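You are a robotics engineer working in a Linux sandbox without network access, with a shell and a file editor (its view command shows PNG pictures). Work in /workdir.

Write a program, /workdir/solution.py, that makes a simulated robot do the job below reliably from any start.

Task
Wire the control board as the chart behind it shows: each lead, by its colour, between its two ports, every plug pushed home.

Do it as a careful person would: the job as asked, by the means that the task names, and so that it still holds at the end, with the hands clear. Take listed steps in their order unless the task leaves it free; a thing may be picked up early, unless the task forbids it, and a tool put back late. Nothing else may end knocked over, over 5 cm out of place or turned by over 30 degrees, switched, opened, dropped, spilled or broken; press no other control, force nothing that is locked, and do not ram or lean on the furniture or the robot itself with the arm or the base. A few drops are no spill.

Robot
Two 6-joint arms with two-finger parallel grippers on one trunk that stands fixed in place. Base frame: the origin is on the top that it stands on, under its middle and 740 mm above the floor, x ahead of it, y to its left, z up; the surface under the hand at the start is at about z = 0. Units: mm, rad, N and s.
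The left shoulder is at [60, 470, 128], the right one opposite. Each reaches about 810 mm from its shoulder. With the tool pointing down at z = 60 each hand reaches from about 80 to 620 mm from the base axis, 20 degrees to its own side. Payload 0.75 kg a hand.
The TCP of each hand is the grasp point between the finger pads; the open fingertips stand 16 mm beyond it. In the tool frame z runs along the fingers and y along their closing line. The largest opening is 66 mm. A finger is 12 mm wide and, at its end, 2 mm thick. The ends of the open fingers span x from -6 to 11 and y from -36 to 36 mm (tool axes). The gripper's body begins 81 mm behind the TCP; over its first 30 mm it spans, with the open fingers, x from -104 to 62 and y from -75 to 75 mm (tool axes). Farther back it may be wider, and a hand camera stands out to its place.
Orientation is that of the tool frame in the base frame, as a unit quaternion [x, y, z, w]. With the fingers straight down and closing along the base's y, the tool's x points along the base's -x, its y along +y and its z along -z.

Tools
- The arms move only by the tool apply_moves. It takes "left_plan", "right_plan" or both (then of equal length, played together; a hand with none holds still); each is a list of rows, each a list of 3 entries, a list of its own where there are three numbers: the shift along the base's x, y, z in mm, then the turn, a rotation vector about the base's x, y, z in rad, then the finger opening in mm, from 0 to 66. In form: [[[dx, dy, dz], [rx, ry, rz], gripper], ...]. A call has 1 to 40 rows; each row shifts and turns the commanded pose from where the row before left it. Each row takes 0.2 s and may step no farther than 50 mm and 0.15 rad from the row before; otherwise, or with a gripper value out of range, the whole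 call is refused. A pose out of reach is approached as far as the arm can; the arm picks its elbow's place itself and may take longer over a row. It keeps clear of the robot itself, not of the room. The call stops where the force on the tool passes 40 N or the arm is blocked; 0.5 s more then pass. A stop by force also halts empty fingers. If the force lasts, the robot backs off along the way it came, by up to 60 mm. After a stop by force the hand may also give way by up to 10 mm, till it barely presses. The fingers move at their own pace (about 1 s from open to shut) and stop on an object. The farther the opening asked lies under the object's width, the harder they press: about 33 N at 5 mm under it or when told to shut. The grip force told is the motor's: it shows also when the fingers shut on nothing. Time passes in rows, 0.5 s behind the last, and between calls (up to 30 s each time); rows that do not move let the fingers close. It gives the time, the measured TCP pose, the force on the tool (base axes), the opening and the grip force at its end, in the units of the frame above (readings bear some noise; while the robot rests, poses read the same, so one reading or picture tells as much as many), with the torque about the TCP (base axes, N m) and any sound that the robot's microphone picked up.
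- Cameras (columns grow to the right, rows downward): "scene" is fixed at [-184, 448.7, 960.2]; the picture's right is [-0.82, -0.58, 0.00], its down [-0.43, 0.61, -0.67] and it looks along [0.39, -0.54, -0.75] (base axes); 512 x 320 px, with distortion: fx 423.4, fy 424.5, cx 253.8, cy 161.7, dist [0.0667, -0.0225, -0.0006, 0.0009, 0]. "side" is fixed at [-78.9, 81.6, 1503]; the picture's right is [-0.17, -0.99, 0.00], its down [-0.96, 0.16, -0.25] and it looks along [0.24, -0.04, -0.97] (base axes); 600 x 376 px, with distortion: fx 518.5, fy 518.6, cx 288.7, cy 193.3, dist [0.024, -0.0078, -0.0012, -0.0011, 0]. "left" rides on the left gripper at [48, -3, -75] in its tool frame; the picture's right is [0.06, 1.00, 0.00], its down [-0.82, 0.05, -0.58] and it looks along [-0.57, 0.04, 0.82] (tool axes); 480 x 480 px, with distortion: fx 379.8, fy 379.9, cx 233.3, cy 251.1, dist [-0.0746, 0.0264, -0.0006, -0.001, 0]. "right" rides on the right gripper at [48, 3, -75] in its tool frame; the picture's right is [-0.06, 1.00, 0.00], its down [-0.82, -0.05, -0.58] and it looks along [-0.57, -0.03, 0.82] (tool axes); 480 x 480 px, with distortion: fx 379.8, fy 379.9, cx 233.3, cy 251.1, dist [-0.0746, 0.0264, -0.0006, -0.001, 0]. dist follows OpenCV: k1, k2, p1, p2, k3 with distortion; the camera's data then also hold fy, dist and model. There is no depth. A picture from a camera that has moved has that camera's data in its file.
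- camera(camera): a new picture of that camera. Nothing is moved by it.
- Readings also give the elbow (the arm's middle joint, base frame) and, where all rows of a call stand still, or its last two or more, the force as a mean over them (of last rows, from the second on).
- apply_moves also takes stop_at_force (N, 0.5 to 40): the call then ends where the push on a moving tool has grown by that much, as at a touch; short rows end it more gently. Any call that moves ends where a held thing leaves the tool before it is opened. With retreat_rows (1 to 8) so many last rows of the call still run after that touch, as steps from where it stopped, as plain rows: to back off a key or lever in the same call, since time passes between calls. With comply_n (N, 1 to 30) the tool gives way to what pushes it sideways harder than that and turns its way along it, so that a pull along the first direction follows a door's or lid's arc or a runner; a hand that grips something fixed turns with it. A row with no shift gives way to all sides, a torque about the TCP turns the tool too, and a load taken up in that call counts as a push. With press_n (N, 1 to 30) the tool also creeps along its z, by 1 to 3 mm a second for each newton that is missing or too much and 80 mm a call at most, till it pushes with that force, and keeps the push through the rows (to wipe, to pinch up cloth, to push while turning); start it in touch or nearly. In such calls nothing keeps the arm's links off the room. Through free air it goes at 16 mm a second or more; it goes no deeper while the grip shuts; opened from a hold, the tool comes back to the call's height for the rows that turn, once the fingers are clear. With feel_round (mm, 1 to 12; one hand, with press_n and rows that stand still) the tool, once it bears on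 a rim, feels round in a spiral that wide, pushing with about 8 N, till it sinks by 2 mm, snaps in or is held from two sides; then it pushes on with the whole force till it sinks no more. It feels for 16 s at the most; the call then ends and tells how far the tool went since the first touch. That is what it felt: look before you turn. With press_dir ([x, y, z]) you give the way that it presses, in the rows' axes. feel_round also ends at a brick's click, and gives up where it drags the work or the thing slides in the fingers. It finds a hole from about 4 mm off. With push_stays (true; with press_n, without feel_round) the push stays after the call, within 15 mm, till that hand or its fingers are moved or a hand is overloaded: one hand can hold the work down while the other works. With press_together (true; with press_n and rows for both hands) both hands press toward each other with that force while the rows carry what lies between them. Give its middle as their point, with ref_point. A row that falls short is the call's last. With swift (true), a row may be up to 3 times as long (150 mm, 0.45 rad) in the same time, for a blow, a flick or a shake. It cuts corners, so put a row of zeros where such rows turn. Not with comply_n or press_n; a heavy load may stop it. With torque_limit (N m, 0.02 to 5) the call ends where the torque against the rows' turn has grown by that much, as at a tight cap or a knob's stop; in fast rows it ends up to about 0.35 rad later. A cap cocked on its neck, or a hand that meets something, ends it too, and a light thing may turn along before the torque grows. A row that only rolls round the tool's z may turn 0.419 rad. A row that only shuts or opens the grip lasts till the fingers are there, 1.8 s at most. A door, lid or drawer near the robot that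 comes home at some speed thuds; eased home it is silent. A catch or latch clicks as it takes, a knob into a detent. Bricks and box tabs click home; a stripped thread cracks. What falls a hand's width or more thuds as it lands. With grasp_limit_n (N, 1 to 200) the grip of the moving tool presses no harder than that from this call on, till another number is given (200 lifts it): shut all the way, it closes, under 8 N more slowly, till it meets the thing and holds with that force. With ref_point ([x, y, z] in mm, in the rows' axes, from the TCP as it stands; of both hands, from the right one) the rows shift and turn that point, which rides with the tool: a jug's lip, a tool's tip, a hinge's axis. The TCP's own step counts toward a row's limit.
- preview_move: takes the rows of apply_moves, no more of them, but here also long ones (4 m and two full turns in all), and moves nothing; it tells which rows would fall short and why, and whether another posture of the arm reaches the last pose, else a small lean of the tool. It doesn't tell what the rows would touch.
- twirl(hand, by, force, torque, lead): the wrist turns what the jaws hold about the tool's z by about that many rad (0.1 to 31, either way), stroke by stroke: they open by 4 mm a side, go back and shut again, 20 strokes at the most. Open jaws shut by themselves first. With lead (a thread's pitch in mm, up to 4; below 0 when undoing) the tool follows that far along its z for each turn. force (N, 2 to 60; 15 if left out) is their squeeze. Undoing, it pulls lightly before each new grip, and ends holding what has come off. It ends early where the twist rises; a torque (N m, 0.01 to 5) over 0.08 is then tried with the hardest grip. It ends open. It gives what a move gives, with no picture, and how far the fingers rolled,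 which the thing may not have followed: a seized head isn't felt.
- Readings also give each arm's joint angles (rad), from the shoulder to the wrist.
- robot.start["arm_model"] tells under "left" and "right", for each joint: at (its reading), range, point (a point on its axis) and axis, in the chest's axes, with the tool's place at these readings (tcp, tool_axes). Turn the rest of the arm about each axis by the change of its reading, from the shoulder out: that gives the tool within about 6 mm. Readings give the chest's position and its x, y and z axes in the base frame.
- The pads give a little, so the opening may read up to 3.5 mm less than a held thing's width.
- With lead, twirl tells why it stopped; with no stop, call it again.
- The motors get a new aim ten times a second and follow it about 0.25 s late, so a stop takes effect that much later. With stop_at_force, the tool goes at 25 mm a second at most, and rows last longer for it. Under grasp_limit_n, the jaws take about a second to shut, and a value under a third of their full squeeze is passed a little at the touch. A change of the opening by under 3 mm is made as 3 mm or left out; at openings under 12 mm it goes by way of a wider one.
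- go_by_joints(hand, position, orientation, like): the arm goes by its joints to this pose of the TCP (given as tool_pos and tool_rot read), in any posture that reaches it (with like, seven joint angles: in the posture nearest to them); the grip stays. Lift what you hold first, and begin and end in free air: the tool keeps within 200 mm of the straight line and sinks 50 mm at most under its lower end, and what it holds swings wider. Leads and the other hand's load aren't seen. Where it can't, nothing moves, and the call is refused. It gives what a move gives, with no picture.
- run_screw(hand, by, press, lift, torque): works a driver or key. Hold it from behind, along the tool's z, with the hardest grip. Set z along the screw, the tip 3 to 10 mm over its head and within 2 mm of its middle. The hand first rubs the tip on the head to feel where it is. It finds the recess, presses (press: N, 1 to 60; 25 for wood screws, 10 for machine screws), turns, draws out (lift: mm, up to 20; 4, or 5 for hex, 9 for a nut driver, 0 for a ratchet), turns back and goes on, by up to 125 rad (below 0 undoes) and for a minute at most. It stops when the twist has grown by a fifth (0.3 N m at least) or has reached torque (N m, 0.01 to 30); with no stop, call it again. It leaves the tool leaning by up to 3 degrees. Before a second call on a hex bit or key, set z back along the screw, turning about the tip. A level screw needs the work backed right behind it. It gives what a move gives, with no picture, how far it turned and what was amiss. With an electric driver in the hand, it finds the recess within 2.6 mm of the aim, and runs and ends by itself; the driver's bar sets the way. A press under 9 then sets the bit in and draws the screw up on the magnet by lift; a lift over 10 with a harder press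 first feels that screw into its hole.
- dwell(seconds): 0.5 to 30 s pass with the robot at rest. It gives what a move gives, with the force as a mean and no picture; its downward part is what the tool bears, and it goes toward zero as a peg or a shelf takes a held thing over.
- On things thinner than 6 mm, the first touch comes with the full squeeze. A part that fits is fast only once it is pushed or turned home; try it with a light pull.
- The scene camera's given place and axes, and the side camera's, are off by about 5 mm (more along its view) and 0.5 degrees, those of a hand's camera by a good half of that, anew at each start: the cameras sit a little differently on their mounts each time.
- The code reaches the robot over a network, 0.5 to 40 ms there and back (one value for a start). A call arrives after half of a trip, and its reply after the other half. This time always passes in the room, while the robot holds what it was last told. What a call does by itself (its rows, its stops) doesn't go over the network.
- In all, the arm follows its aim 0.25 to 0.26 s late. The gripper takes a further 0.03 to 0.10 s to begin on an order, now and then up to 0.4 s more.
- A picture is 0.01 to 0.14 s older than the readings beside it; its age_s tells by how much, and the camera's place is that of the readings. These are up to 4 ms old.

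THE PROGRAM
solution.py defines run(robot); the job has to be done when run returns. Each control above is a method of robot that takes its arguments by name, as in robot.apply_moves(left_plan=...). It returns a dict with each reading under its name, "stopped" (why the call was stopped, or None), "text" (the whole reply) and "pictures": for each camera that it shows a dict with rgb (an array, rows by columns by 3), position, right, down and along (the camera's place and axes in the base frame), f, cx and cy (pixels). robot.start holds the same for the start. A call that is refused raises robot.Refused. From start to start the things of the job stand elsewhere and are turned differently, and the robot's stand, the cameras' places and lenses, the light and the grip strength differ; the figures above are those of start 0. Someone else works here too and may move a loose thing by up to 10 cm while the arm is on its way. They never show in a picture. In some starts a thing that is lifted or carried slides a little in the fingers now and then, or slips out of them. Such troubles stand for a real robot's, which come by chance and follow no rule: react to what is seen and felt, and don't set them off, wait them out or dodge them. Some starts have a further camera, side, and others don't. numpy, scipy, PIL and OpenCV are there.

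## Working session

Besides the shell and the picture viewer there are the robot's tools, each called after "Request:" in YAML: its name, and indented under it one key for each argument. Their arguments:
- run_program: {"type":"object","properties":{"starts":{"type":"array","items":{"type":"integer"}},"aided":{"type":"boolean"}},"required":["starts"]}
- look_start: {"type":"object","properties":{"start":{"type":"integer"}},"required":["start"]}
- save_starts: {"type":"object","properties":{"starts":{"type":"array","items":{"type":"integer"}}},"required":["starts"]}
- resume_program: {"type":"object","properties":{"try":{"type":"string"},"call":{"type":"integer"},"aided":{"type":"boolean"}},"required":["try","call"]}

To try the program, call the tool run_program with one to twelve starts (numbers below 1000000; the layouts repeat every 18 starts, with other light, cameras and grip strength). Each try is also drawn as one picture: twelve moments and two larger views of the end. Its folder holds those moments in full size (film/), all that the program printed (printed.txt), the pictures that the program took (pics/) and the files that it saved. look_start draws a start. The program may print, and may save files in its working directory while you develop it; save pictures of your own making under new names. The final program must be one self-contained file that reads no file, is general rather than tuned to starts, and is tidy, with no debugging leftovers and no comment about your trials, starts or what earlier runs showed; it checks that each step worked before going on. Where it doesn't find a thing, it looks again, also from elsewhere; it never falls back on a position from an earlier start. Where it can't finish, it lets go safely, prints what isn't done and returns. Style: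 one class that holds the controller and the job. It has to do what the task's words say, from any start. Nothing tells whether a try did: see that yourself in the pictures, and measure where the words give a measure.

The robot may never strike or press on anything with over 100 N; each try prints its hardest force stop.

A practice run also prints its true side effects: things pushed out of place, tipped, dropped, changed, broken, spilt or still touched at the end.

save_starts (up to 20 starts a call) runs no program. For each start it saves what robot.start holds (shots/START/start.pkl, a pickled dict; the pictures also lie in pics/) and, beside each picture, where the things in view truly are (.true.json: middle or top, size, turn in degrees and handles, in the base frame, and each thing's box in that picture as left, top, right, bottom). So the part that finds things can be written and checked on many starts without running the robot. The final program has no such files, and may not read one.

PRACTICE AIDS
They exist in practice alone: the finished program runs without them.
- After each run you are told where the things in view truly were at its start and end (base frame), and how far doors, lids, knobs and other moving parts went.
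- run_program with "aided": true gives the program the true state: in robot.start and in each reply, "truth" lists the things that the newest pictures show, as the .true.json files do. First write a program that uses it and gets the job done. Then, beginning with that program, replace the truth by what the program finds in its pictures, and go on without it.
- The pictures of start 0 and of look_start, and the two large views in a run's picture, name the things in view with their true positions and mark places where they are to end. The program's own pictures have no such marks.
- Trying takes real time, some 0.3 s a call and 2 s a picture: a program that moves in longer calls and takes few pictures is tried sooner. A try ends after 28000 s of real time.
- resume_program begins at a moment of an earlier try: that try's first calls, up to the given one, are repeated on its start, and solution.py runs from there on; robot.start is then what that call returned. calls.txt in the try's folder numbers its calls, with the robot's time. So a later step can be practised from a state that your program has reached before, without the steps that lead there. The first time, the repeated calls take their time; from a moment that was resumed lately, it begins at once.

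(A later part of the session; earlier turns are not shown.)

Request:
run_program:
  starts: [0,1,2,3,4,5,6,7,8,9,10,11]
  aided: true

```text
start 0: the program ran to its end; ended at 129 s after 60 calls; force stops 0; side effects: none; picture: runs/006_start0/film.png
truly, at the start (base frame, mm): red lead middle [329.0, -38.0, 3.0]; red plug middle [325.0, 93.0, 6.0], turned 2.0 degrees; red plug middle [333.0, -168.0, 6.0], turned -178.0 degrees; blue lead middle [178.0, -41.0, 3.0]; blue plug middle [159.0, 90.0, 7.0], turned 8.0 degrees; blue plug middle [197.0, -172.0, 7.0], turned -172.0 degrees; white lead middle [378.0, -72.0, 3.0]; white plug middle [366.0, 58.0, 6.0], turned 5.0 degrees; white plug middle [389.0, -202.0, 6.0], turned -175.0 degrees; orange lead middle [346.0, -389.0, 3.0]; orange plug middle [346.0, -259.0, 6.0], turned 0.0 degrees; orange plug middle [345.0, -520.0, 6.0], turned 180.0 degrees; yellow lead middle [248.0, -290.0, 3.0]; yellow plug middle [250.0, -158.0, 7.0], turned -1.0 degrees; yellow plug middle [246.0, -423.0, 7.0], turned 179.0 degrees; green lead middle [305.0, -408.0, 3.0]
truly, at the end (base frame, mm): red lead middle [329.0, -38.0, 3.0]; red plug middle [325.0, 93.0, 6.0], turned 2.0 degrees; red plug middle [333.0, -168.0, 6.0], turned -178.0 degrees; blue lead middle [178.0, -41.0, 3.0]; blue plug middle [159.0, 90.0, 7.0], turned 8.0 degrees; blue plug middle [197.0, -172.0, 7.0], turned -172.0 degrees; white lead middle [378.0, -72.0, 3.0]; white plug middle [366.0, 58.0, 6.0], turned 5.0 degrees; white plug middle [389.0, -202.0, 6.0], turned -175.0 degrees; orange lead middle [346.0, -389.0, 3.0]; orange plug middle [346.0, -259.0, 6.0], turned 0.0 degrees; orange plug middle [345.0, -520.0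, 6.0], turned 180.0 degrees; yellow lead middle [248.0, -290.0, 3.0]; yellow plug middle [250.0, -158.0, 7.0], turned -1.0 degrees; yellow plug middle [246.0, -423.0, 7.0], turned 179.0 degrees; green lead middle [305.0, -408.0, 3.0]
 reg right 28 [ 421.7 -186.6    0. ] 0.1 [-0.4 -0.1  1.1 -0.  -0.1 -0. ]
found right [ 421.7 -186.6    0.     0. ]
 reg right 25 [ 421.5 -187.     0. ] 0.2 [-0.   0.2  0.2 -0.1  0.  -0. ]
 reg right 22 [ 422.1 -184.8    0. ] 0.2 [ 0.1  0.  -0.  -0.1 -0.   0. ]
 reg right 28 [ 422.3 -183.6    0. ] 0.4 [-0.1 -0.2  0.2  0.   0.  -0. ]
 reg right 22 [ 422.  -183.7    0. ] 0.7 [ 0.  -0.4  0.3  0.   0.1  0. ]
 reg right 19 [ 422.1 -183.6    0. ] 0.6 [ 0.   0.   0.  -0.   0.  -0.1]
 reg right 10 [ 422.2 -183.6    0. ] 0.7 [ 0. -0.  0.  0. -0. -0.]
 reg right 21 [ 421.2 -183.7    0.1] 0.6 [ 0.2 -0.1  0.   0.   0.1  0. ]
calib right True [-0.2 -0.2  0.6  2.5 -2.2 -1.4] [-2.5  0.7  2.8  0.1 -0.3 -0. ] [ 1.4  0.3  0.  -0.1 -0.2  0.2]
 reg left 18 [ 421.6 -184.6    0.1] 0.5 [ 0.1  0.1  0.1  0.   0.  -0. ]
 reg left 8 [ 422.6 -186.1    0.1] 0.3 [-0.2  0.3  0.1 -0.1  0.  -0.1]
 reg left 23 [ 423.5 -187.5    0.1] 0.1 [ 0.1 -0.1  0.   0.1 -0.  -0. ]
 reg left 15 [ 423.4 -187.6    0.1] 0.3 [-0.2  0.3 -0.2  0.  -0.1 -0.1]
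 reg left 18 [ 423.5 -187.8    0.1] 0.2 [-0.2 -0.1 -0.  -0.  -0.1  0. ]
 reg left 13 [ 423.6 -187.8    0.1] 0.2 [-0.2  0.2 -0.1 -0.  -0.  -0.1]
 reg left 9 [ 423.3 -187.5    0.1] 0.3 [ 0.1  0.4  0.  -0.1  0.  -0. ]
calib left True [-1.3 -0.   0.5  2.1  0.  -0.2] [-3.8  0.5  3.2 -0.1 -0.3  0. ] [-2.8 -1.6 -3.7 -0.   0.2 -0.1]
[331.6 187.1   0.1] True
[171.6 186.4   0.1] True
[172.2  36.4   0.1] False
[332.2  37.1   0.1] True
[ 332.9 -112.9    0.1] True
[ 172.9 -113.6    0.1] True
[ 173.6 -263.6    0.1] True
[ 333.6 -262.9    0.1] True
[ 334.3 -412.9    0.1] True
[ 174.3 -413.6    0.1] True
[ 174.9 -563.6    0.1] True
[ 334.9 -562.9    0.1] True
t 129.0

start 1: the program ran to its end; ended at 111 s after 60 calls; force stops 0; side effects: none; picture: runs/006_start1/film.png
truly, at the start (base frame, mm): red lead middle [258.0, 214.0, 3.0]; red plug middle [207.0, 334.0, 6.0], turned 19.0 degrees; red plug middle [326.0, 104.0, 6.0], turned -143.0 degrees; blue lead middle [139.0, 168.0, 3.0]; blue plug middle [126.0, 300.0, 7.0], turned 6.0 degrees; blue plug middle [152.0, 36.0, 7.0], turned -174.0 degrees; white lead middle [264.0, 231.0, 5.0]; white plug middle [296.0, 357.0, 6.0], turned -19.0 degrees; white plug middle [263.0, 103.0, 6.0], turned -172.0 degrees; orange lead middle [333.0, -208.0, 3.0]; orange plug middle [323.0, -77.0, 6.0], turned 4.0 degrees; orange plug middle [343.0, -338.0, 6.0], turned -176.0 degrees; yellow lead middle [110.0, -107.0, 3.0]; yellow plug middle [105.0, 25.0, 7.0], turned 2.0 degrees; yellow plug middle [116.0, -239.0, 7.0], turned -178.0 degrees; green lead middle [233.0, -103.0, 3.0]
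truly, at the end (base frame, mm): red lead middle [258.0, 214.0, 3.0]; red plug middle [207.0, 334.0, 6.0], turned 19.0 degrees; red plug middle [326.0, 104.0, 6.0], turned -143.0 degrees; blue lead middle [139.0, 168.0, 3.0]; blue plug middle [126.0, 300.0, 7.0], turned 6.0 degrees; blue plug middle [152.0, 36.0, 7.0], turned -174.0 degrees; white lead middle [264.0, 231.0, 5.0]; white plug middle [296.0, 357.0, 6.0], turned -19.0 degrees; white plug middle [263.0, 103.0, 6.0], turned -172.0 degrees; orange lead middle [333.0, -208.0, 3.0]; orange plug middle [323.0, -77.0, 6.0], turned 4.0 degrees; orange plug middle [343.0, -338.0, 6.0], turned -176.0 degrees; yellow lead middle [110.0, -107.0, 3.0]; yellow plug middle [105.0, 25.0, 7.0], turned 2.0 degrees; yellow plug middle [116.0, -239.0, 7.0], turned -178.0 degrees; green lead middle [233.0, -103.0, 3.0]
 reg right 0 [404.6  -2.8   0. ] -4.0 [0. 0. 0. 0. 0. 0.]
 reg right 0 [474.6 -12.8   0. ] -24.0 [0. 0. 0. 0. 0. 0.]
 reg right 0 [ 539.6 -337.8    0. ] 12.0 [0. 0. 0. 0. 0. 0.]
 reg right 14 [384.9  21.9   0. ] -3.9 [ 0.  -0.   1.4 -0.1  0.  -0.1]
found right [384.9  21.9   0.   -0.1]
 reg right 19 [360.8  22.4   0.1] 1.3 [-0.3  0.8  0.2  0.   0.2  0. ]
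 reg right 18 [354.8   8.9   0.1] 0.8 [-0.3  0.2  0.5  0.1  0.1  0.2]
 reg right 20 [359.8  12.3   0.1] 0.8 [ 0.3 -0.4  1.  -0.1  0.3 -0.4]
 reg right 12 [359.7   9.3   0.2] 0.8 [ 1.1  1.3  0.3  0.   0.1 -0.3]
 reg right 21 [361.8  12.2   0.1] 0.3 [ 1.6 -0.9  0.  -0.1  0.1  0. ]
 reg right 10 [361.8  11.9   0.1] 0.3 [ 0.6 -1.2  0.1  0.1  0.  -0. ]
calib right True [-1.5 -1.3  1.3  6.3  0.1 -4.6] [-4.  -2.4  7.6 -0.1 -0.  -0.1] [-1.   1.7 -7.  -0.1 -0.2  0.3]
 reg left 26 [364.1   9.8   0.1] -0.1 [ 0.2 -0.5 -0.1  0.1  0.  -0. ]
 reg left 22 [364.4   9.4   0.1] -0.1 [-0.1  0.1 -0.   0.  -0.  -0.1]
 reg left 23 [364.3   9.3   0.1] -0.1 [ 0.1 -0.  -0.   0.1 -0.  -0. ]
 reg left 17 [364.3   9.3   0.1] -0.1 [ 0.  0.  0.  0. -0.  0.]
 reg left 25 [364.7   9.4   0.1] -0.2 [-0.3  0.  -0.2  0.1 -0.   0. ]
 reg left 13 [364.6   9.2   0.1] -0.1 [-0.1 -0.4  0.2  0.   0.  -0. ]
 reg left 22 [365.    8.7   0.2] -0.2 [ 0.2  0.3 -0.2 -0.  -0.  -0.1]
calib left True [-0.9 -0.   0.3  2.8  0.6  3. ] [-2.6  0.4  3.1  0.2  0.  -0. ] [-3.7 -1.2 -3.2  0.1  0.1 -0.3]
[276.  384.    0.2] True
[116.  384.4   0.2] True
[115.6 234.4   0.2] True
[275.6 234.    0.2] True
[275.2  84.    0.2] True
[115.2  84.4   0.2] False
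[114.8 -65.6   0.2] True
[274.8 -66.    0.2] True
[ 274.3 -216.     0.2] True
[ 114.3 -215.6    0.2] True
[ 113.9 -365.6    0.2] False
[ 273.9 -366.     0.2] True
t 111.3

start 2: the program ran to its end; ended at 129 s after 60 calls; force stops 0; side effects: none; picture: runs/006_start2/film.png
truly, at the start (base frame, mm): red lead middle [302.0, 133.0, 3.0]; red plug middle [303.0, 264.0, 6.0], turned -1.0 degrees; red plug middle [301.0, 3.0, 6.0], turned 179.0 degrees; blue lead middle [183.0, 108.0, 3.0]; blue plug middle [181.0, 241.0, 7.0], turned 1.0 degrees; blue plug middle [186.0, -24.0, 7.0], turned -179.0 degrees; white lead middle [350.0, 191.0, 3.0]; white plug middle [343.0, 321.0, 6.0], turned 3.0 degrees; white plug middle [357.0, 60.0, 6.0], turned -177.0 degrees; orange lead middle [358.0, -277.0, 3.0]; orange plug middle [347.0, -146.0, 6.0], turned 5.0 degrees; orange plug middle [368.0, -407.0, 6.0], turned -175.0 degrees; yellow lead middle [180.0, -196.0, 3.0]; yellow plug middle [131.0, -73.0, 7.0], turned 22.0 degrees; yellow plug middle [229.0, -319.0, 7.0], turned -158.0 degrees; green lead middle [305.0, -264.0, 3.0]
truly, at the end (base frame, mm): red lead middle [302.0, 133.0, 3.0]; red plug middle [303.0, 264.0, 6.0], turned -1.0 degrees; red plug middle [301.0, 3.0, 6.0], turned 179.0 degrees; blue lead middle [183.0, 108.0, 3.0]; blue plug middle [181.0, 241.0, 7.0], turned 1.0 degrees; blue plug middle [186.0, -24.0, 7.0], turned -179.0 degrees; white lead middle [350.0, 191.0, 3.0]; white plug middle [343.0, 321.0, 6.0], turned 3.0 degrees; white plug middle [357.0, 60.0, 6.0], turned -177.0 degrees; orange lead middle [358.0, -277.0, 3.0]; orange plug middle [347.0, -146.0, 6.0], turned 5.0 degrees; orange plug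 middle [368.0, -407.0, 6.0], turned -175.0 degrees; yellow lead middle [180.0, -196.0, 3.0]; yellow plug middle [131.0, -73.0, 7.0], turned 22.0 degrees; yellow plug middle [229.0, -319.0, 7.0], turned -158.0 degrees; green lead middle [305.0, -264.0, 3.0]
 reg right 26 [416.2 -31.5   0. ] 1.3 [-0.2  0.1  0.8 -0.1 -0.  -0. ]
found right [416.2 -31.5   0.    0. ]
 reg right 22 [417.5 -32.2   0. ] 1.0 [-0.1  0.2  0.2 -0.1  0.  -0.1]
 reg right 23 [416.1 -34.8   0. ] 0.7 [-0.   0.2  0.2 -0.1  0.  -0. ]
 reg right 23 [416.6 -34.9   0. ] 0.6 [ 0.1 -0.   0.  -0.1  0.1  0. ]
 reg right 16 [415.3 -34.1   0. ] 0.8 [ 0.1  0.1  0.2 -0.   0.1  0. ]
 reg right 19 [416.5 -34.7   0.1] 0.6 [-0.4  0.6  0.  -0.1 -0.1 -0.1]
 reg right 13 [416.7 -34.9   0.1] 0.5 [-0.   0.4  0.  -0.1  0.  -0. ]
 reg right 22 [418.7 -34.    0.1] 0.5 [ 0.2  0.3 -0.2 -0.2  0.   0.1]
calib right True [ 0.  -0.2  0.3  2.1 -1.6  0.4] [-2.6  0.5  2.4 -0.2  0.2  0. ] [-2.2 -0.7 -3.6 -0.1 -0.1 -0. ]
 reg left 22 [422.2 -36.6   0.1] 0.0 [-0.2  0.1  0.1 -0.  -0.  -0.1]
 reg left 15 [423.5 -37.4   0.1] -0.2 [ 0.   0.  -0.2  0.  -0.  -0.1]
 reg left 22 [423.6 -37.3   0.1] -0.2 [-0.1  0.  -0.  -0.1 -0.   0. ]
 reg left 23 [423.5 -37.2   0.1] -0.2 [-0.2 -0.2 -0.   0.  -0.   0.1]
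 reg left 22 [423.9 -37.5   0.1] -0.2 [-0.1  0.2 -0.   0.  -0.  -0. ]
 reg left 10 [424.  -37.5   0.1] -0.3 [-0.2  0.4  0.1  0.  -0.  -0.1]
 reg left 15 [423.8 -37.4   0.1] -0.2 [ 0.1  0.2 -0.  -0.   0.  -0.1]
calib left True [ 0.9  0.3 -0.1 -3.  -1.7  1.2] [-2.3 -0.   3.9 -0.1 -0.2 -0. ] [ 0.1 -6.1 -2.5 -0.1  0.2 -0.1]
[335.2 338.    0.1] True
[175.2 338.6   0.1] True
[174.7 188.6   0.1] True
[334.7 188.    0.1] True
[334.1  38.    0.1] True
[174.1  38.6   0.1] False
[ 173.5 -111.4    0.1] True
[ 333.5 -112.     0.1] True
[ 332.9 -262.     0.1] True
[ 172.9 -261.4    0.1] True
[ 172.3 -411.4    0.1] True
[ 332.3 -412.     0.1] True
t 129.3

start 3: the program ran to its end; ended at 139 s after 62 calls; force stops 0; side effects: none; picture: runs/006_start3/film.png
truly, at the start (base frame, mm): red lead middle [330.0, 20.0, 3.0]; red plug middle [380.0, 141.0, 6.0], turned -22.0 degrees; red plug middle [281.0, -101.0, 6.0], turned 158.0 degrees; blue lead middle [161.0, -51.0, 3.0]; blue plug middle [138.0, 79.0, 7.0], turned 10.0 degrees; blue plug middle [185.0, -182.0, 7.0], turned -170.0 degrees; white lead middle [363.0, 85.0, 4.0]; white plug middle [354.0, 216.0, 6.0], turned 7.0 degrees; white plug middle [384.0, -43.0, 6.0], turned -173.0 degrees; orange lead middle [361.0, -261.0, 3.0]; orange plug middle [362.0, -130.0, 6.0], turned 0.0 degrees; orange plug middle [360.0, -391.0, 6.0], turned 180.0 degrees; yellow lead middle [322.0, -302.0, 3.0]; yellow plug middle [321.0, -170.0, 7.0], turned 0.0 degrees; yellow plug middle [323.0, -435.0, 7.0], turned -180.0 degrees; green lead middle [373.0, -390.0, 3.0]
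truly, at the end (base frame, mm): red lead middle [330.0, 20.0, 3.0]; red plug middle [380.0, 141.0, 6.0], turned -22.0 degrees; red plug middle [281.0, -101.0, 6.0], turned 158.0 degrees; blue lead middle [161.0, -51.0, 3.0]; blue plug middle [138.0, 79.0, 7.0], turned 10.0 degrees; blue plug middle [185.0, -182.0, 7.0], turned -170.0 degrees; white lead middle [363.0, 85.0, 4.0]; white plug middle [354.0, 216.0, 6.0], turned 7.0 degrees; white plug middle [384.0, -43.0, 6.0], turned -173.0 degrees; orange lead middle [361.0, -261.0, 3.0]; orange plug middle [362.0, -130.0, 6.0], turned 0.0 degrees; orange plug middle [360.0, -391.0, 6.0], turned 180.0 degrees; yellow lead middle [322.0, -302.0, 3.0]; yellow plug middle [321.0, -170.0, 7.0], turned 0.0 degrees; yellow plug middle [323.0, -435.0, 7.0], turned -180.0 degrees; green lead middle [373.0, -390.0, 3.0]
 reg right 25 [ 417.  -143.6    0. ] -2.7 [-0.1 -0.   0.4  0.  -0.   0. ]
found right [ 417.  -143.6    0.    -0. ]
 reg right 23 [ 420.2 -145.     0. ] -0.8 [ 0.1 -0.   0.2  0.   0.  -0. ]
 reg right 22 [ 421.  -148.2    0. ] -1.0 [-0.1  0.2  0.1  0.   0.  -0. ]
 reg right 23 [ 420.6 -146.7    0. ] -0.8 [-0.1  0.   0.  -0.  -0.   0.1]
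 reg right 19 [ 420.7 -147.     0. ] -0.5 [ 0.1  0.  -0.2 -0.  -0.   0.2]
 reg right 19 [ 420.  -147.4    0. ] -0.4 [-0.3  0.1 -0.   0.  -0.  -0. ]
 reg right 9 [ 419.9 -147.4    0. ] -0.3 [ 0.2  0.   0.2  0.1 -0.  -0.1]
 reg right 20 [ 419.5 -146.6    0.1] -0.4 [ 0.2 -0.3 -0.1  0.   0.1  0.1]
calib right True [ 0.1  0.1  0.2 -2.2  0.5 -1.6] [-2.3 -0.3  3.   0.2 -0.  -0. ] [-0.9 -6.  -5.5 -0.  -0.1  0.1]
 reg left 23 [ 419.1 -146.     0.1] -0.3 [ 0.2 -0.2 -0.3  0.   0.   0. ]
 reg left 15 [ 419.7 -146.6    0.1] -0.4 [-0.1  0.1 -0.1  0.  -0.  -0.1]
 reg left 22 [ 420.8 -148.     0.1] -0.5 [-0.  -0.2 -0.2  0.1 -0.1  0.1]
 reg left 17 [ 419.3 -146.     0.1] -0.3 [ 0.1 -0.2  0.5 -0.   0.1 -0.1]
 reg left 21 [ 419.5 -146.1    0.1] -0.4 [-0.2  0.3 -0.1 -0.   0.  -0.2]
 reg left 15 [ 419.4 -146.     0.1] -0.4 [-0.3  0.4 -0.2  0.   0.  -0.1]
 reg left 11 [ 419.6 -146.2    0.1] -0.5 [ 0.1 -0.2  0.   0.   0.   0. ]
calib left True [ 0.2 -0.   0.1  1.3 -2.  -1.2] [-3.  -1.3  2.9  0.  -0.1  0. ] [ 1.4 -2.5 -3.5 -0.1  0.2 -0. ]
[332.9 229.6   0.1] True
[172.9 231.    0.1] True
[171.6  81.    0.1] True
[331.6  79.6   0.1] True
[330.3 -70.4   0.1] True
[170.3 -69.    0.1] True
[ 169.  -219.     0.1] True
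[ 329.  -220.4    0.1] True
[ 327.7 -370.4    0.1] True
[ 167.7 -369.     0.1] True
[ 166.4 -519.     0.1] True
[ 326.4 -520.4    0.1] True
t 138.9

start 4: the program ran to its end; ended at 130 s after 60 calls; force stops 0; side effects: none; picture: runs/006_start4/film.png
truly, at the start (base frame, mm): red lead middle [353.0, 40.0, 3.0]; red plug middle [324.0, 167.0, 7.0], turned 14.0 degrees; red plug middle [382.0, -88.0, 6.0], turned -167.0 degrees; blue lead middle [192.0, 68.0, 3.0]; blue plug middle [190.0, 200.0, 7.0], turned 1.0 degrees; blue plug middle [193.0, -65.0, 7.0], turned -179.0 degrees; white lead middle [343.0, 155.0, 3.0]; white plug middle [356.0, 285.0, 6.0], turned -6.0 degrees; white plug middle [329.0, 25.0, 6.0], turned 174.0 degrees; orange lead middle [325.0, -224.0, 3.0]; orange plug middle [326.0, -93.0, 6.0], turned -1.0 degrees; orange plug middle [323.0, -355.0, 6.0], turned 179.0 degrees; yellow lead middle [152.0, -124.0, 3.0]; yellow plug middle [136.0, 8.0, 7.0], turned 7.0 degrees; yellow plug middle [167.0, -255.0, 7.0], turned -173.0 degrees; green lead middle [261.0, -172.0, 3.0]
truly, at the end (base frame, mm): red lead middle [353.0, 40.0, 3.0]; red plug middle [324.0, 167.0, 7.0], turned 14.0 degrees; red plug middle [382.0, -88.0, 6.0], turned -167.0 degrees; blue lead middle [192.0, 68.0, 3.0]; blue plug middle [190.0, 200.0, 7.0], turned 1.0 degrees; blue plug middle [193.0, -65.0, 7.0], turned -179.0 degrees; white lead middle [343.0, 155.0, 3.0]; white plug middle [356.0, 285.0, 6.0], turned -6.0 degrees; white plug middle [329.0, 25.0, 6.0], turned 174.0 degrees; orange lead middle [325.0, -224.0, 3.0]; orange plug middle [326.0, -93.0, 6.0], turned -1.0 degrees; orange plug middle [323.0, -355.0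, 6.0], turned 179.0 degrees; yellow lead middle [152.0, -124.0, 3.0]; yellow plug middle [136.0, 8.0, 7.0], turned 7.0 degrees; yellow plug middle [167.0, -255.0, 7.0], turned -173.0 degrees; green lead middle [261.0, -172.0, 3.0]
 reg right 25 [413.4 -33.7   0. ] 3.2 [-0.  0.  0. -0. -0.  0.]
found right [413.4 -33.7   0.    0.1]
 reg right 24 [416.7 -36.9   0. ] 1.3 [-0.3  0.2 -0.  -0.  -0.1 -0. ]
 reg right 24 [420.8 -39.8   0. ] -0.0 [-0.2  0.3  0.  -0.1 -0.  -0.1]
 reg right 26 [419.4 -38.2   0. ] 0.3 [-0.1  0.1  0.  -0.  -0.   0. ]
 reg right 22 [418.9 -38.1   0. ] 0.4 [-0.   0.   0.   0.1 -0.  -0. ]
 reg right 20 [418.8 -38.3   0. ] 0.4 [-0.3  0.4 -0.  -0.  -0.1 -0.1]
 reg right 9 [418.5 -38.1   0. ] 0.5 [ 0.2 -0.2  0.4  0.   0.   0. ]
 reg right 24 [418.6 -37.7   0.1] 0.5 [ 0.2 -0.1 -0.1 -0.   0.   0. ]
calib right True [ 0.2  0.3 -0.2 -0.1 -0.2  2.6] [-2.6  0.2  3.8 -0.  -0.2  0. ] [-0.1 -1.3 -0.3  0.  -0.1  0. ]
 reg left 23 [419.2 -38.    0.1] 0.4 [-0.1 -0.   0.  -0.  -0.  -0. ]
 reg left 15 [420.8 -39.2   0.1] 0.1 [-0.1  0.3  0.  -0.1 -0.1 -0.1]
 reg left 24 [420.3 -38.8   0.1] 0.2 [-0.   0.1  0.1 -0.  -0.  -0. ]
 reg left 23 [420.6 -39.3   0.1] 0.2 [-0.2  0.1 -0.1 -0.  -0.1 -0. ]
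 reg left 25 [420.2 -38.7   0.1] 0.2 [-0.2  0.1 -0.2  0.  -0.1 -0. ]
 reg left 12 [420.3 -38.7   0.1] 0.2 [-0.1  0.3  0.1  0.  -0.  -0. ]
 reg left 15 [420.2 -38.5   0.1] 0.2 [ 0.2  0.2 -0.  -0.1  0.   0. ]
calib left True [ 0.1  0.   0.3 -0.8 -0.3 -2.5] [-2.1 -0.   3.6 -0.1 -0.4  0. ] [-0.5 -0.2 -0.3 -0.   0.2 -0.2]
[329.  336.2   0.1] True
[169.  335.7   0.1] True
[169.5 185.7   0.1] True
[329.5 186.2   0.1] True
[329.9  36.2   0.1] True
[169.9  35.7   0.1] False
[ 170.4 -114.3    0.1] True
[ 330.4 -113.8    0.1] True
[ 330.8 -263.8    0.1] True
[ 170.9 -264.3    0.1] True
[ 171.3 -414.3    0.1] True
[ 331.3 -413.8    0.1] True
t 130.3

start 5: the program ran to its end; ended at 129 s after 60 calls; force stops 0; side effects: none; picture: runs/006_start5/film.png
truly, at the start (base frame, mm): red lead middle [242.0, 37.0, 3.0]; red plug middle [239.0, 168.0, 6.0], turned 1.0 degrees; red plug middle [246.0, -94.0, 6.0], turned -179.0 degrees; blue lead middle [122.0, -15.0, 3.0]; blue plug middle [164.0, 110.0, 7.0], turned -19.0 degrees; blue plug middle [79.0, -141.0, 7.0], turned 161.0 degrees; white lead middle [294.0, 56.0, 3.0]; white plug middle [285.0, 186.0, 6.0], turned 4.0 degrees; white plug middle [304.0, -74.0, 6.0], turned -176.0 degrees; orange lead middle [323.0, -319.0, 4.0]; orange plug middle [339.0, -188.0, 6.0], turned -3.0 degrees; orange plug middle [324.0, -449.0, 6.0], turned 177.0 degrees; yellow lead middle [288.0, -431.0, 3.0]; yellow plug middle [329.0, -305.0, 7.0], turned -18.0 degrees; yellow plug middle [246.0, -557.0, 7.0], turned 162.0 degrees; green lead middle [202.0, -339.0, 3.0]
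truly, at the end (base frame, mm): red lead middle [242.0, 37.0, 3.0]; red plug middle [239.0, 168.0, 6.0], turned 1.0 degrees; red plug middle [246.0, -94.0, 6.0], turned -179.0 degrees; blue lead middle [122.0, -15.0, 3.0]; blue plug middle [164.0, 110.0, 7.0], turned -19.0 degrees; blue plug middle [79.0, -141.0, 7.0], turned 161.0 degrees; white lead middle [294.0, 56.0, 3.0]; white plug middle [285.0, 186.0, 6.0], turned 4.0 degrees; white plug middle [304.0, -74.0, 6.0], turned -176.0 degrees; orange lead middle [323.0, -319.0, 4.0]; orange plug middle [339.0, -188.0, 6.0], turned -3.0 degrees; orange plug middle [324.0, -449.0, 6.0], turned 177.0 degrees; yellow lead middle [288.0, -431.0, 3.0]; yellow plug middle [329.0, -305.0, 7.0], turned -18.0 degrees; yellow plug middle [246.0, -557.0, 7.0], turned 162.0 degrees; green lead middle [202.0, -339.0, 3.0]
 reg right 16 [ 369.3 -132.4    0. ] -0.5 [ 0.1  0.1  0.3 -0.   0.  -0. ]
found right [ 369.3 -132.4    0.    -0. ]
 reg right 23 [ 362.4 -130.5    0. ] 0.1 [-0.1  0.2  0.3 -0.   0.   0. ]
 reg right 21 [ 359.6 -134.1    0. ] 0.2 [-0.   0.2  0.1 -0.1  0.   0.1]
 reg right 27 [ 359.4 -133.3    0. ] 0.2 [-0.1 -0.   0.1  0.  -0.   0.1]
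 reg right 22 [ 358.8 -133.     0. ] 0.5 [-0.1 -0.1  0.   0.1 -0.   0. ]
 reg right 21 [ 358.1 -133.9    0.1] 0.7 [-0.3  0.1 -0.   0.  -0.  -0.1]
 reg right 10 [ 357.8 -133.7    0. ] 0.8 [ 0.4 -0.4  0.2  0.1  0.  -0.1]
 reg right 22 [ 357.8 -132.8    0.1] 0.9 [ 0.2 -0.3 -0.1  0.1  0.   0.1]
calib right True [-0.1  0.   0.3  2.6  1.7 -1.4] [-2.4 -0.   3.2 -0.1 -0.2 -0. ] [ 1.4 -5.3  4.2 -0.1 -0.1 -0.2]
 reg left 22 [ 363.6 -137.5    0.1] -0.2 [-0.2  0.3  0.6 -0.  -0.1 -0. ]
 reg left 10 [ 365.1 -138.8    0.1] -0.5 [-0.1  0.3 -0.  -0.1 -0.  -0. ]
 reg left 23 [ 365.6 -138.9    0.1] -0.6 [-0.1 -0.2  0.1 -0.1 -0.   0. ]
 reg left 16 [ 366.  -139.5    0.1] -0.7 [-0.3 -0.2 -0.1 -0.1 -0.1  0.1]
 reg left 20 [ 366.8 -140.3    0.1] -0.8 [-0.2  0.2  0.   0.1 -0.  -0.1]
 reg left 14 [ 366.9 -140.3    0.1] -0.9 [-0.2 -0.  -0.1 -0.  -0.  -0. ]
 reg left 10 [ 366.6 -140.1    0.1] -0.8 [ 0.3  0.   0.1 -0.   0.1  0. ]
calib left True [ 1.2  0.4  0.  -2.4 -1.6 -0.8] [-2.4 -0.5  3.7 -0.4 -0.3  0. ] [-1.1 -4.1 -2.2 -0.1  0.3  0.1]
[282.  236.2   0.1] True
[122.  238.5   0.1] True
[119.9  88.5   0.1] False
[279.9  86.2   0.1] True
[277.7 -63.8   0.1] True
[117.7 -61.5   0.1] True
[ 115.6 -211.5    0.1] True
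[ 275.6 -213.8    0.1] True
[ 273.4 -363.8    0.1] True
[ 113.5 -361.5    0.1] True
[ 111.3 -511.5    0.1] True
[ 271.3 -513.8    0.1] True
t 128.5

start 6: the program ran to its end; ended at 138 s after 62 calls; force stops 0; side effects: none; picture: runs/006_start6/film.png
truly, at the start (base frame, mm): red lead middle [291.0, 22.0, 3.0]; red plug middle [302.0, 152.0, 6.0], turned -5.0 degrees; red plug middle [279.0, -108.0, 6.0], turned 175.0 degrees; blue lead middle [245.0, 45.0, 3.0]; blue plug middle [255.0, 177.0, 7.0], turned -4.0 degrees; blue plug middle [235.0, -87.0, 7.0], turned 176.0 degrees; white lead middle [332.0, 12.0, 3.0]; white plug middle [335.0, 142.0, 6.0], turned -1.0 degrees; white plug middle [329.0, -119.0, 6.0], turned 179.0 degrees; orange lead middle [372.0, -378.0, 3.0]; orange plug middle [348.0, -250.0, 6.0], turned 10.0 degrees; orange plug middle [394.0, -507.0, 6.0], turned -170.0 degrees; yellow lead middle [257.0, -339.0, 3.0]; yellow plug middle [255.0, -206.0, 7.0], turned 1.0 degrees; yellow plug middle [258.0, -471.0, 7.0], turned -179.0 degrees; green lead middle [327.0, -340.0, 3.0]
truly, at the end (base frame, mm): red lead middle [291.0, 22.0, 3.0]; red plug middle [302.0, 152.0, 6.0], turned -5.0 degrees; red plug middle [279.0, -108.0, 6.0], turned 175.0 degrees; blue lead middle [245.0, 45.0, 3.0]; blue plug middle [255.0, 177.0, 7.0], turned -4.0 degrees; blue plug middle [235.0, -87.0, 7.0], turned 176.0 degrees; white lead middle [332.0, 12.0, 3.0]; white plug middle [335.0, 142.0, 6.0], turned -1.0 degrees; white plug middle [329.0, -119.0, 6.0], turned 179.0 degrees; orange lead middle [372.0, -378.0, 3.0]; orange plug middle [348.0, -250.0, 6.0], turned 10.0 degrees; orange plug middle [394.0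, -507.0, 6.0], turned -170.0 degrees; yellow lead middle [257.0, -339.0, 3.0]; yellow plug middle [255.0, -206.0, 7.0], turned 1.0 degrees; yellow plug middle [258.0, -471.0, 7.0], turned -179.0 degrees; green lead middle [327.0, -340.0, 3.0]
 reg right 29 [ 417.2 -129.1    0. ] 4.7 [ 0.  0.  0. -0. -0. -0.]
found right [ 417.2 -129.1    0.     0.1]
 reg right 25 [ 417.6 -135.7    0. ] 0.3 [-0.7  0.2 -0.1 -0.1 -0.1 -0. ]
 reg right 21 [ 417.7 -138.7    0. ] -0.2 [-0.1  0.2  0.1 -0.   0.  -0. ]
 reg right 28 [ 415.7 -135.2    0. ] 0.4 [-0.3 -0.  -0.1  0.  -0.1  0.1]
 reg right 22 [ 415.9 -135.3    0. ] 0.7 [-0.  -0.1 -0.1  0.  -0.   0.1]
 reg right 22 [ 414.8 -136.2    0.1] 0.8 [-0.3  0.1 -0.2 -0.1 -0.1  0. ]
 reg right 12 [ 415.  -136.4    0.1] 0.7 [ 0.2 -0.  -0.3 -0.  -0.  -0. ]
 reg right 21 [ 415.  -135.5    0.1] 0.8 [ 0.2 -0.2 -0.1  0.   0.   0.1]
calib right True [ 0.2 -0.   0.1  0.6  0.4  4.3] [-2.8  0.1  4.9  0.1 -0.1  0.1] [ 2.1 -2.3  2.  -0.  -0.2  0.2]
 reg left 18 [ 416.7 -137.4    0.1] 0.5 [ 0.3 -0.2 -0.   0.   0.  -0. ]
 reg left 11 [ 417.3 -138.1    0.1] 0.4 [-0.1  0.1 -0.  -0.   0.  -0.1]
 reg left 23 [ 418.1 -139.1    0.1] 0.3 [ 0.1 -0.1  0.   0.1 -0.   0. ]
 reg left 16 [ 417.9 -138.9    0.1] 0.3 [ 0.  -0.1  0.1  0.1 -0.   0.1]
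 reg left 20 [ 418.  -139.     0.1] 0.3 [-0.1  0.1 -0.   0.   0.   0. ]
 reg left 13 [ 418.  -139.1    0.1] 0.3 [ 0.1  0.1  0.2  0.   0.1 -0. ]
 reg left 10 [ 418.3 -139.3    0.1] 0.2 [ 0.1 -0.4  0.   0.1  0.1  0.1]
calib left True [-0.5  0.   0.4  1.1  0.3  2.6] [-3.3  0.   1.1  0.1  0.1 -0. ] [-2.4 -5.2 -3.5  0.   0.2  0.2]
[326.8 235.3   0.1] True
[166.8 234.7   0.1] True
[167.4  84.7   0.1] True
[327.4  85.3   0.1] True
[328.  -64.7   0.1] True
[168.  -65.3   0.1] True
[ 168.6 -215.3    0.1] True
[ 328.6 -214.7    0.1] True
[ 329.2 -364.7    0.1] True
[ 169.2 -365.3    0.1] True
[ 169.8 -515.3    0.1] True
[ 329.8 -514.7    0.1] True
t 138.1

start 7: the program ran to its end; ended at 130 s after 60 calls; force stops 0; side effects: none; picture: runs/006_start7/film.png
truly, at the start (base frame, mm): red lead middle [227.0, 176.0, 3.0]; red plug middle [230.0, 307.0, 6.0], turned -2.0 degrees; red plug middle [223.0, 46.0, 6.0], turned 178.0 degrees; blue lead middle [154.0, 34.0, 3.0]; blue plug middle [165.0, 166.0, 7.0], turned -5.0 degrees; blue plug middle [142.0, -98.0, 7.0], turned 175.0 degrees; white lead middle [290.0, 132.0, 3.0]; white plug middle [301.0, 262.0, 6.0], turned -5.0 degrees; white plug middle [278.0, 2.0, 6.0], turned 175.0 degrees; orange lead middle [316.0, -274.0, 3.0]; orange plug middle [305.0, -144.0, 6.0], turned 5.0 degrees; orange plug middle [328.0, -404.0, 6.0], turned -175.0 degrees; yellow lead middle [172.0, -143.0, 3.0]; yellow plug middle [172.0, -10.0, 7.0], turned 0.0 degrees; yellow plug middle [173.0, -275.0, 7.0], turned -180.0 degrees; green lead middle [242.0, -230.0, 3.0]
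truly, at the end (base frame, mm): red lead middle [227.0, 176.0, 3.0]; red plug middle [230.0, 307.0, 6.0], turned -2.0 degrees; red plug middle [223.0, 46.0, 6.0], turned 178.0 degrees; blue lead middle [154.0, 34.0, 3.0]; blue plug middle [165.0, 166.0, 7.0], turned -5.0 degrees; blue plug middle [142.0, -98.0, 7.0], turned 175.0 degrees; white lead middle [290.0, 132.0, 3.0]; white plug middle [301.0, 262.0, 6.0], turned -5.0 degrees; white plug middle [278.0, 2.0, 6.0], turned 175.0 degrees; orange lead middle [316.0, -274.0, 3.0]; orange plug middle [305.0, -144.0, 6.0], turned 5.0 degrees; orange plug middle [328.0, -404.0, 6.0], turned -175.0 degrees; yellow lead middle [172.0, -143.0, 3.0]; yellow plug middle [172.0, -10.0, 7.0], turned 0.0 degrees; yellow plug middle [173.0, -275.0, 7.0], turned -180.0 degrees; green lead middle [242.0, -230.0, 3.0]
 reg right 16 [368.1 -40.9   0. ] 0.2 [-0.  -0.   0.2  0.  -0.   0. ]
found right [368.1 -40.9   0.    0. ]
 reg right 28 [370.9 -41.4   0. ] -0.3 [-0.2  0.1  0.1  0.  -0.  -0. ]
 reg right 24 [370. -44.   0.] -0.2 [-0.1  0.3  0.1 -0.1  0.  -0.1]
 reg right 28 [370.3 -44.2   0. ] -0.2 [ 0.  -0.  -0.  -0.  -0.   0.1]
 reg right 18 [369.9 -43.2   0. ] -0.3 [-0.2 -0.2  0.2 -0.   0.1 -0.1]
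 reg right 17 [370.1 -43.6   0.1] -0.2 [-0.4  0.5  0.  -0.1 -0.1 -0.1]
 reg right 15 [370.2 -43.7   0.1] -0.2 [-0.2  0.3  0.1 -0.  -0.  -0. ]
 reg right 25 [372.  -43.2   0.1] -0.3 [ 0.1  0.  -0.2 -0.2 -0.   0. ]
calib right True [ 0.2 -0.1  0.  -1.5  0.2  0.5] [-3.1 -0.   4.4 -0.2  0.   0. ] [ 0.4 -2.   4.6 -0.  -0.   0.4]
 reg left 22 [370.6 -41.8   0.1] -0.1 [-0.2 -0.4 -0.2 -0.  -0.  -0. ]
 reg left 15 [371.  -41.9   0.1] -0.2 [-0.   0.1 -0.1 -0.  -0.  -0.1]
 reg left 25 [370.1 -40.9   0.1] -0.1 [-0.2 -0.2  0.2  0.   0.1  0.1]
 reg left 19 [369.4 -40.3   0.1] 0.0 [-0.2 -0.1  0.2 -0.   0.1  0.1]
 reg left 25 [369.6 -40.5   0.1] 0.0 [ 0.   0.2  0.   0.  -0.  -0. ]
 reg left 10 [369.5 -40.5   0.1] 0.0 [-0.5  0.2 -0.3  0.1 -0.  -0.1]
 reg left 14 [369.1 -40.1   0.1] 0.1 [ 0.1  0.2  0.1 -0.1  0.   0. ]
calib left True [ 1.1  0.3  0.  -2.9 -0.4 -1. ] [-2.5 -0.9  3.2  0.  -0.2  0. ] [-0.6 -4.1 -4.6 -0.1  0.1 -0.1]
[278.7 334.8   0.1] True
[118.7 334.6   0.1] True
[118.9 184.6   0.1] True
[278.9 184.8   0.1] True
[279.   34.8   0.1] True
[119.   34.6   0.1] False
[ 119.2 -115.4    0.1] True
[ 279.2 -115.2    0.1] True
[ 279.4 -265.2    0.1] True
[ 119.4 -265.4    0.1] True
[ 119.6 -415.4    0.1] True
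[ 279.6 -415.2    0.1] True
t 129.9

start 8: the program ran to its end; ended at 127 s after 60 calls; force stops 0; side effects: none; picture: runs/006_start8/film.png
truly, at the start (base frame, mm): red lead middle [290.0, 134.0, 3.0]; red plug middle [287.0, 265.0, 6.0], turned 1.0 degrees; red plug middle [293.0, 4.0, 6.0], turned -179.0 degrees; blue lead middle [174.0, 92.0, 3.0]; blue plug middle [197.0, 222.0, 7.0], turned -10.0 degrees; blue plug middle [150.0, -39.0, 7.0], turned 170.0 degrees; white lead middle [361.0, 187.0, 3.0]; white plug middle [366.0, 317.0, 6.0], turned -2.0 degrees; white plug middle [355.0, 56.0, 6.0], turned 178.0 degrees; orange lead middle [336.0, -160.0, 4.0]; orange plug middle [354.0, -32.0, 6.0], turned -7.0 degrees; orange plug middle [334.0, -286.0, 7.0], turned -172.0 degrees; yellow lead middle [183.0, -199.0, 3.0]; yellow plug middle [237.0, -77.0, 7.0], turned -24.0 degrees; yellow plug middle [129.0, -320.0, 7.0], turned 156.0 degrees; green lead middle [308.0, -249.0, 4.0]
truly, at the end (base frame, mm): red lead middle [290.0, 134.0, 3.0]; red plug middle [287.0, 265.0, 6.0], turned 1.0 degrees; red plug middle [293.0, 4.0, 6.0], turned -179.0 degrees; blue lead middle [174.0, 92.0, 3.0]; blue plug middle [197.0, 222.0, 7.0], turned -10.0 degrees; blue plug middle [150.0, -39.0, 7.0], turned 170.0 degrees; white lead middle [361.0, 187.0, 3.0]; white plug middle [366.0, 317.0, 6.0], turned -2.0 degrees; white plug middle [355.0, 56.0, 6.0], turned 178.0 degrees; orange lead middle [336.0, -160.0, 4.0]; orange plug middle [354.0, -32.0, 6.0], turned -7.0 degrees; orange plug middle [334.0, -286.0, 7.0], turned -172.0 degrees; yellow lead middle [183.0, -199.0, 3.0]; yellow plug middle [237.0, -77.0, 7.0],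 turned -24.0 degrees; yellow plug middle [129.0, -320.0, 7.0], turned 156.0 degrees; green lead middle [308.0, -249.0, 4.0]
 reg right 26 [419.4 -39.3   0. ] -1.6 [-0.2  0.1  0.1  0.  -0.   0. ]
found right [419.4 -39.3   0.   -0. ]
 reg right 24 [417.7 -39.6   0. ] -1.0 [ 0.   0.2 -0.  -0.  -0.  -0. ]
 reg right 23 [416.5 -41.2   0. ] -0.7 [-0.   0.3  0.1 -0.   0.1 -0.1]
 reg right 24 [416.8 -41.    0. ] -0.6 [-0.  -0.2  0.1  0.   0.   0.1]
 reg right 16 [416.4 -40.6   0. ] -0.5 [-0.1 -0.1  0.1  0.   0.1 -0. ]
 reg right 17 [416.4 -41.7   0.1] -0.5 [-0.4  0.4 -0.2  0.  -0.1 -0.2]
 reg right 15 [416.6 -41.9   0.1] -0.5 [ 0.   0.2  0.1  0.  -0.  -0.1]
 reg right 20 [417.1 -42.3   0. ] -0.5 [-0.2  0.2  0.  -0.1 -0.  -0.1]
calib right True [-0.1 -0.3  0.6 -0.   0.4 -0.6] [-2.5 -0.2  3.1 -0.2  0.  -0. ] [-3.  -1.8 -0.2  0.  -0.1 -0.2]
 reg left 24 [419.6 -44.1   0.1] -0.9 [-0.1 -0.  -0.   0.  -0.  -0. ]
 reg left 15 [420.1 -44.5   0.1] -1.0 [ 0.   0.2  0.  -0.   0.  -0. ]
 reg left 24 [420.6 -45.3   0.1] -1.0 [ 0.1 -0.3  0.   0.1  0.   0.1]
 reg left 23 [419.3 -44.1   0.1] -0.8 [-0.2 -0.4  0.3  0.  -0.   0. ]
 reg left 23 [419.2 -44.    0.1] -0.8 [-0.2 -0.1 -0.1  0.1  0.  -0. ]
 reg left 11 [419.  -44.2   0.1] -0.7 [-0.2 -0.8  0.1  0.1 -0.  -0.1]
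 reg left 15 [418.8 -44.2   0.1] -0.7 [ 0.1  0.1  0.   0.1  0.  -0.1]
calib left True [ 0.7 -0.4  0.6  0.2 -2.6  1.5] [-1.9 -0.   2.4  0.1 -0.2 -0. ] [-0.3 -0.3 -1.  -0.   0.1  0.1]
[333.1 331.8   0.1] True
[173.1 333.6   0.1] True
[171.4 183.6   0.1] True
[331.4 181.8   0.1] True
[329.7  31.8   0.1] True
[169.7  33.6   0.1] False
[ 168.  -116.4    0.1] True
[ 328.  -118.2    0.1] True
[ 326.3 -268.2    0.1] True
[ 166.3 -266.4    0.1] True
[ 164.6 -416.3    0.1] True
[ 324.6 -418.2    0.1] True
t 126.7

start 9: the program ran to its end; ended at 124 s after 60 calls; force stops 0; side effects: none; picture: runs/006_start9/film.png
truly, at the start (base frame, mm): red lead middle [250.0, 166.0, 3.0]; red plug middle [239.0, 296.0, 6.0], turned 5.0 degrees; red plug middle [261.0, 36.0, 6.0], turned -175.0 degrees; blue lead middle [153.0, 130.0, 3.0]; blue plug middle [161.0, 262.0, 7.0], turned -3.0 degrees; blue plug middle [145.0, -2.0, 7.0], turned 177.0 degrees; white lead middle [335.0, 182.0, 3.0]; white plug middle [334.0, 312.0, 6.0], turned 1.0 degrees; white plug middle [337.0, 51.0, 6.0], turned -179.0 degrees; orange lead middle [294.0, -190.0, 3.0]; orange plug middle [305.0, -61.0, 6.0], turned -2.0 degrees; orange plug middle [286.0, -319.0, 6.0], turned -179.0 degrees; yellow lead middle [185.0, -165.0, 3.0]; yellow plug middle [185.0, -32.0, 7.0], turned 0.0 degrees; yellow plug middle [185.0, -297.0, 7.0], turned -180.0 degrees; green lead middle [297.0, -217.0, 5.0]
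truly, at the end (base frame, mm): red lead middle [250.0, 166.0, 3.0]; red plug middle [239.0, 296.0, 6.0], turned 5.0 degrees; red plug middle [261.0, 36.0, 6.0], turned -175.0 degrees; blue lead middle [153.0, 130.0, 3.0]; blue plug middle [161.0, 262.0, 7.0], turned -3.0 degrees; blue plug middle [145.0, -2.0, 7.0], turned 177.0 degrees; white lead middle [335.0, 182.0, 3.0]; white plug middle [334.0, 312.0, 6.0], turned 1.0 degrees; white plug middle [337.0, 51.0, 6.0], turned -179.0 degrees; orange lead middle [294.0, -190.0, 3.0]; orange plug middle [305.0, -61.0, 6.0], turned -2.0 degrees; orange plug middle [286.0, -319.0, 6.0], turned -179.0 degrees; yellow lead middle [185.0, -165.0, 3.0]; yellow plug middle [185.0, -32.0, 7.0], turned 0.0 degrees; yellow plug middle [185.0, -297.0, 7.0], turned -180.0 degrees; green lead middle [297.0, -217.0, 5.0]
 reg right 22 [379.2  22.3   0. ] -1.7 [-0.1  0.3  0.5 -0.1  0.  -0. ]
found right [379.2  22.3   0.   -0. ]
 reg right 20 [371.5  20.5   0.1] -0.4 [-0.2  0.7  0.1 -0.1  0.  -0.3]
 reg right 0 [371.5  20.5   0.1] -0.4 [-0.2  0.7  0.1 -0.1  0.  -0.3]
 reg right 29 [374.   11.    0.1] -0.7 [ 0.2  0.4 -0.5  0.1 -0.1 -0. ]
 reg right 11 [374.   12.3   0.1] -1.0 [-0.   0.1  0.2 -0.1  0.  -0.3]
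 reg right 22 [379.5  11.5   0.1] -1.5 [-0.2  1.  -0.3 -0.1 -0.   0. ]
 reg right 13 [378.9  11.1   0.1] -1.4 [ 0.4  0.5  0.1  0.2  0.1 -0.1]
 reg right 0 [378.9  11.1   0.1] -1.4 [ 0.4  0.5  0.1  0.2  0.1 -0.1]
calib right True [-0.3 -0.2  0.7  0.9 -2.2  0.2] [-3.3  1.   3.2 -0.3  0.2  0. ] [-0.3 -6.5  0.2 -0.1 -0.2  0.1]
 reg left 20 [375.2  12.5   0.1] -0.9 [ 0.  -1.3 -0.4  0.1 -0.  -0. ]
 reg left 20 [373.8  13.2   0.1] -0.6 [-0.  -0.  -0.   0.1  0.  -0.2]
 reg left 30 [374.4  12.4   0.1] -0.6 [-0.  -0.3  0.   0.1 -0.   0.1]
 reg left 22 [374.   12.    0.1] -0.5 [-0.3 -0.2 -0.1  0.1 -0.1  0. ]
 reg left 23 [374.4  11.6   0.1] -0.6 [-0.1 -0.2  0.1  0.1 -0.  -0. ]
 reg left 13 [374.4  11.4   0.1] -0.5 [ 0.4 -0.1  0.4  0.1  0.1 -0.1]
 reg left 22 [374.4  11.    0.2] -0.5 [ 0.2  0.2 -0.1  0.1  0.  -0.2]
calib left True [ 0.4  0.1 -0.  -1.3 -2.  -3.9] [-2.4  0.8  4.   0.1 -0.1  0. ] [-1.  -0.9  4.  -0.   0.2  0. ]
[287.7 386.7   0.2] True
[127.7 388.2   0.2] True
[126.4 238.2   0.2] True
[286.4 236.7   0.2] True
[285.   86.8   0.2] True
[125.   88.2   0.2] False
[123.7 -61.8   0.2] False
[283.7 -63.2   0.2] True
[ 282.4 -213.2    0.2] True
[ 122.4 -211.8    0.2] True
[ 121.  -361.8    0.2] False
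[ 281.  -363.2    0.2] True
t 123.7

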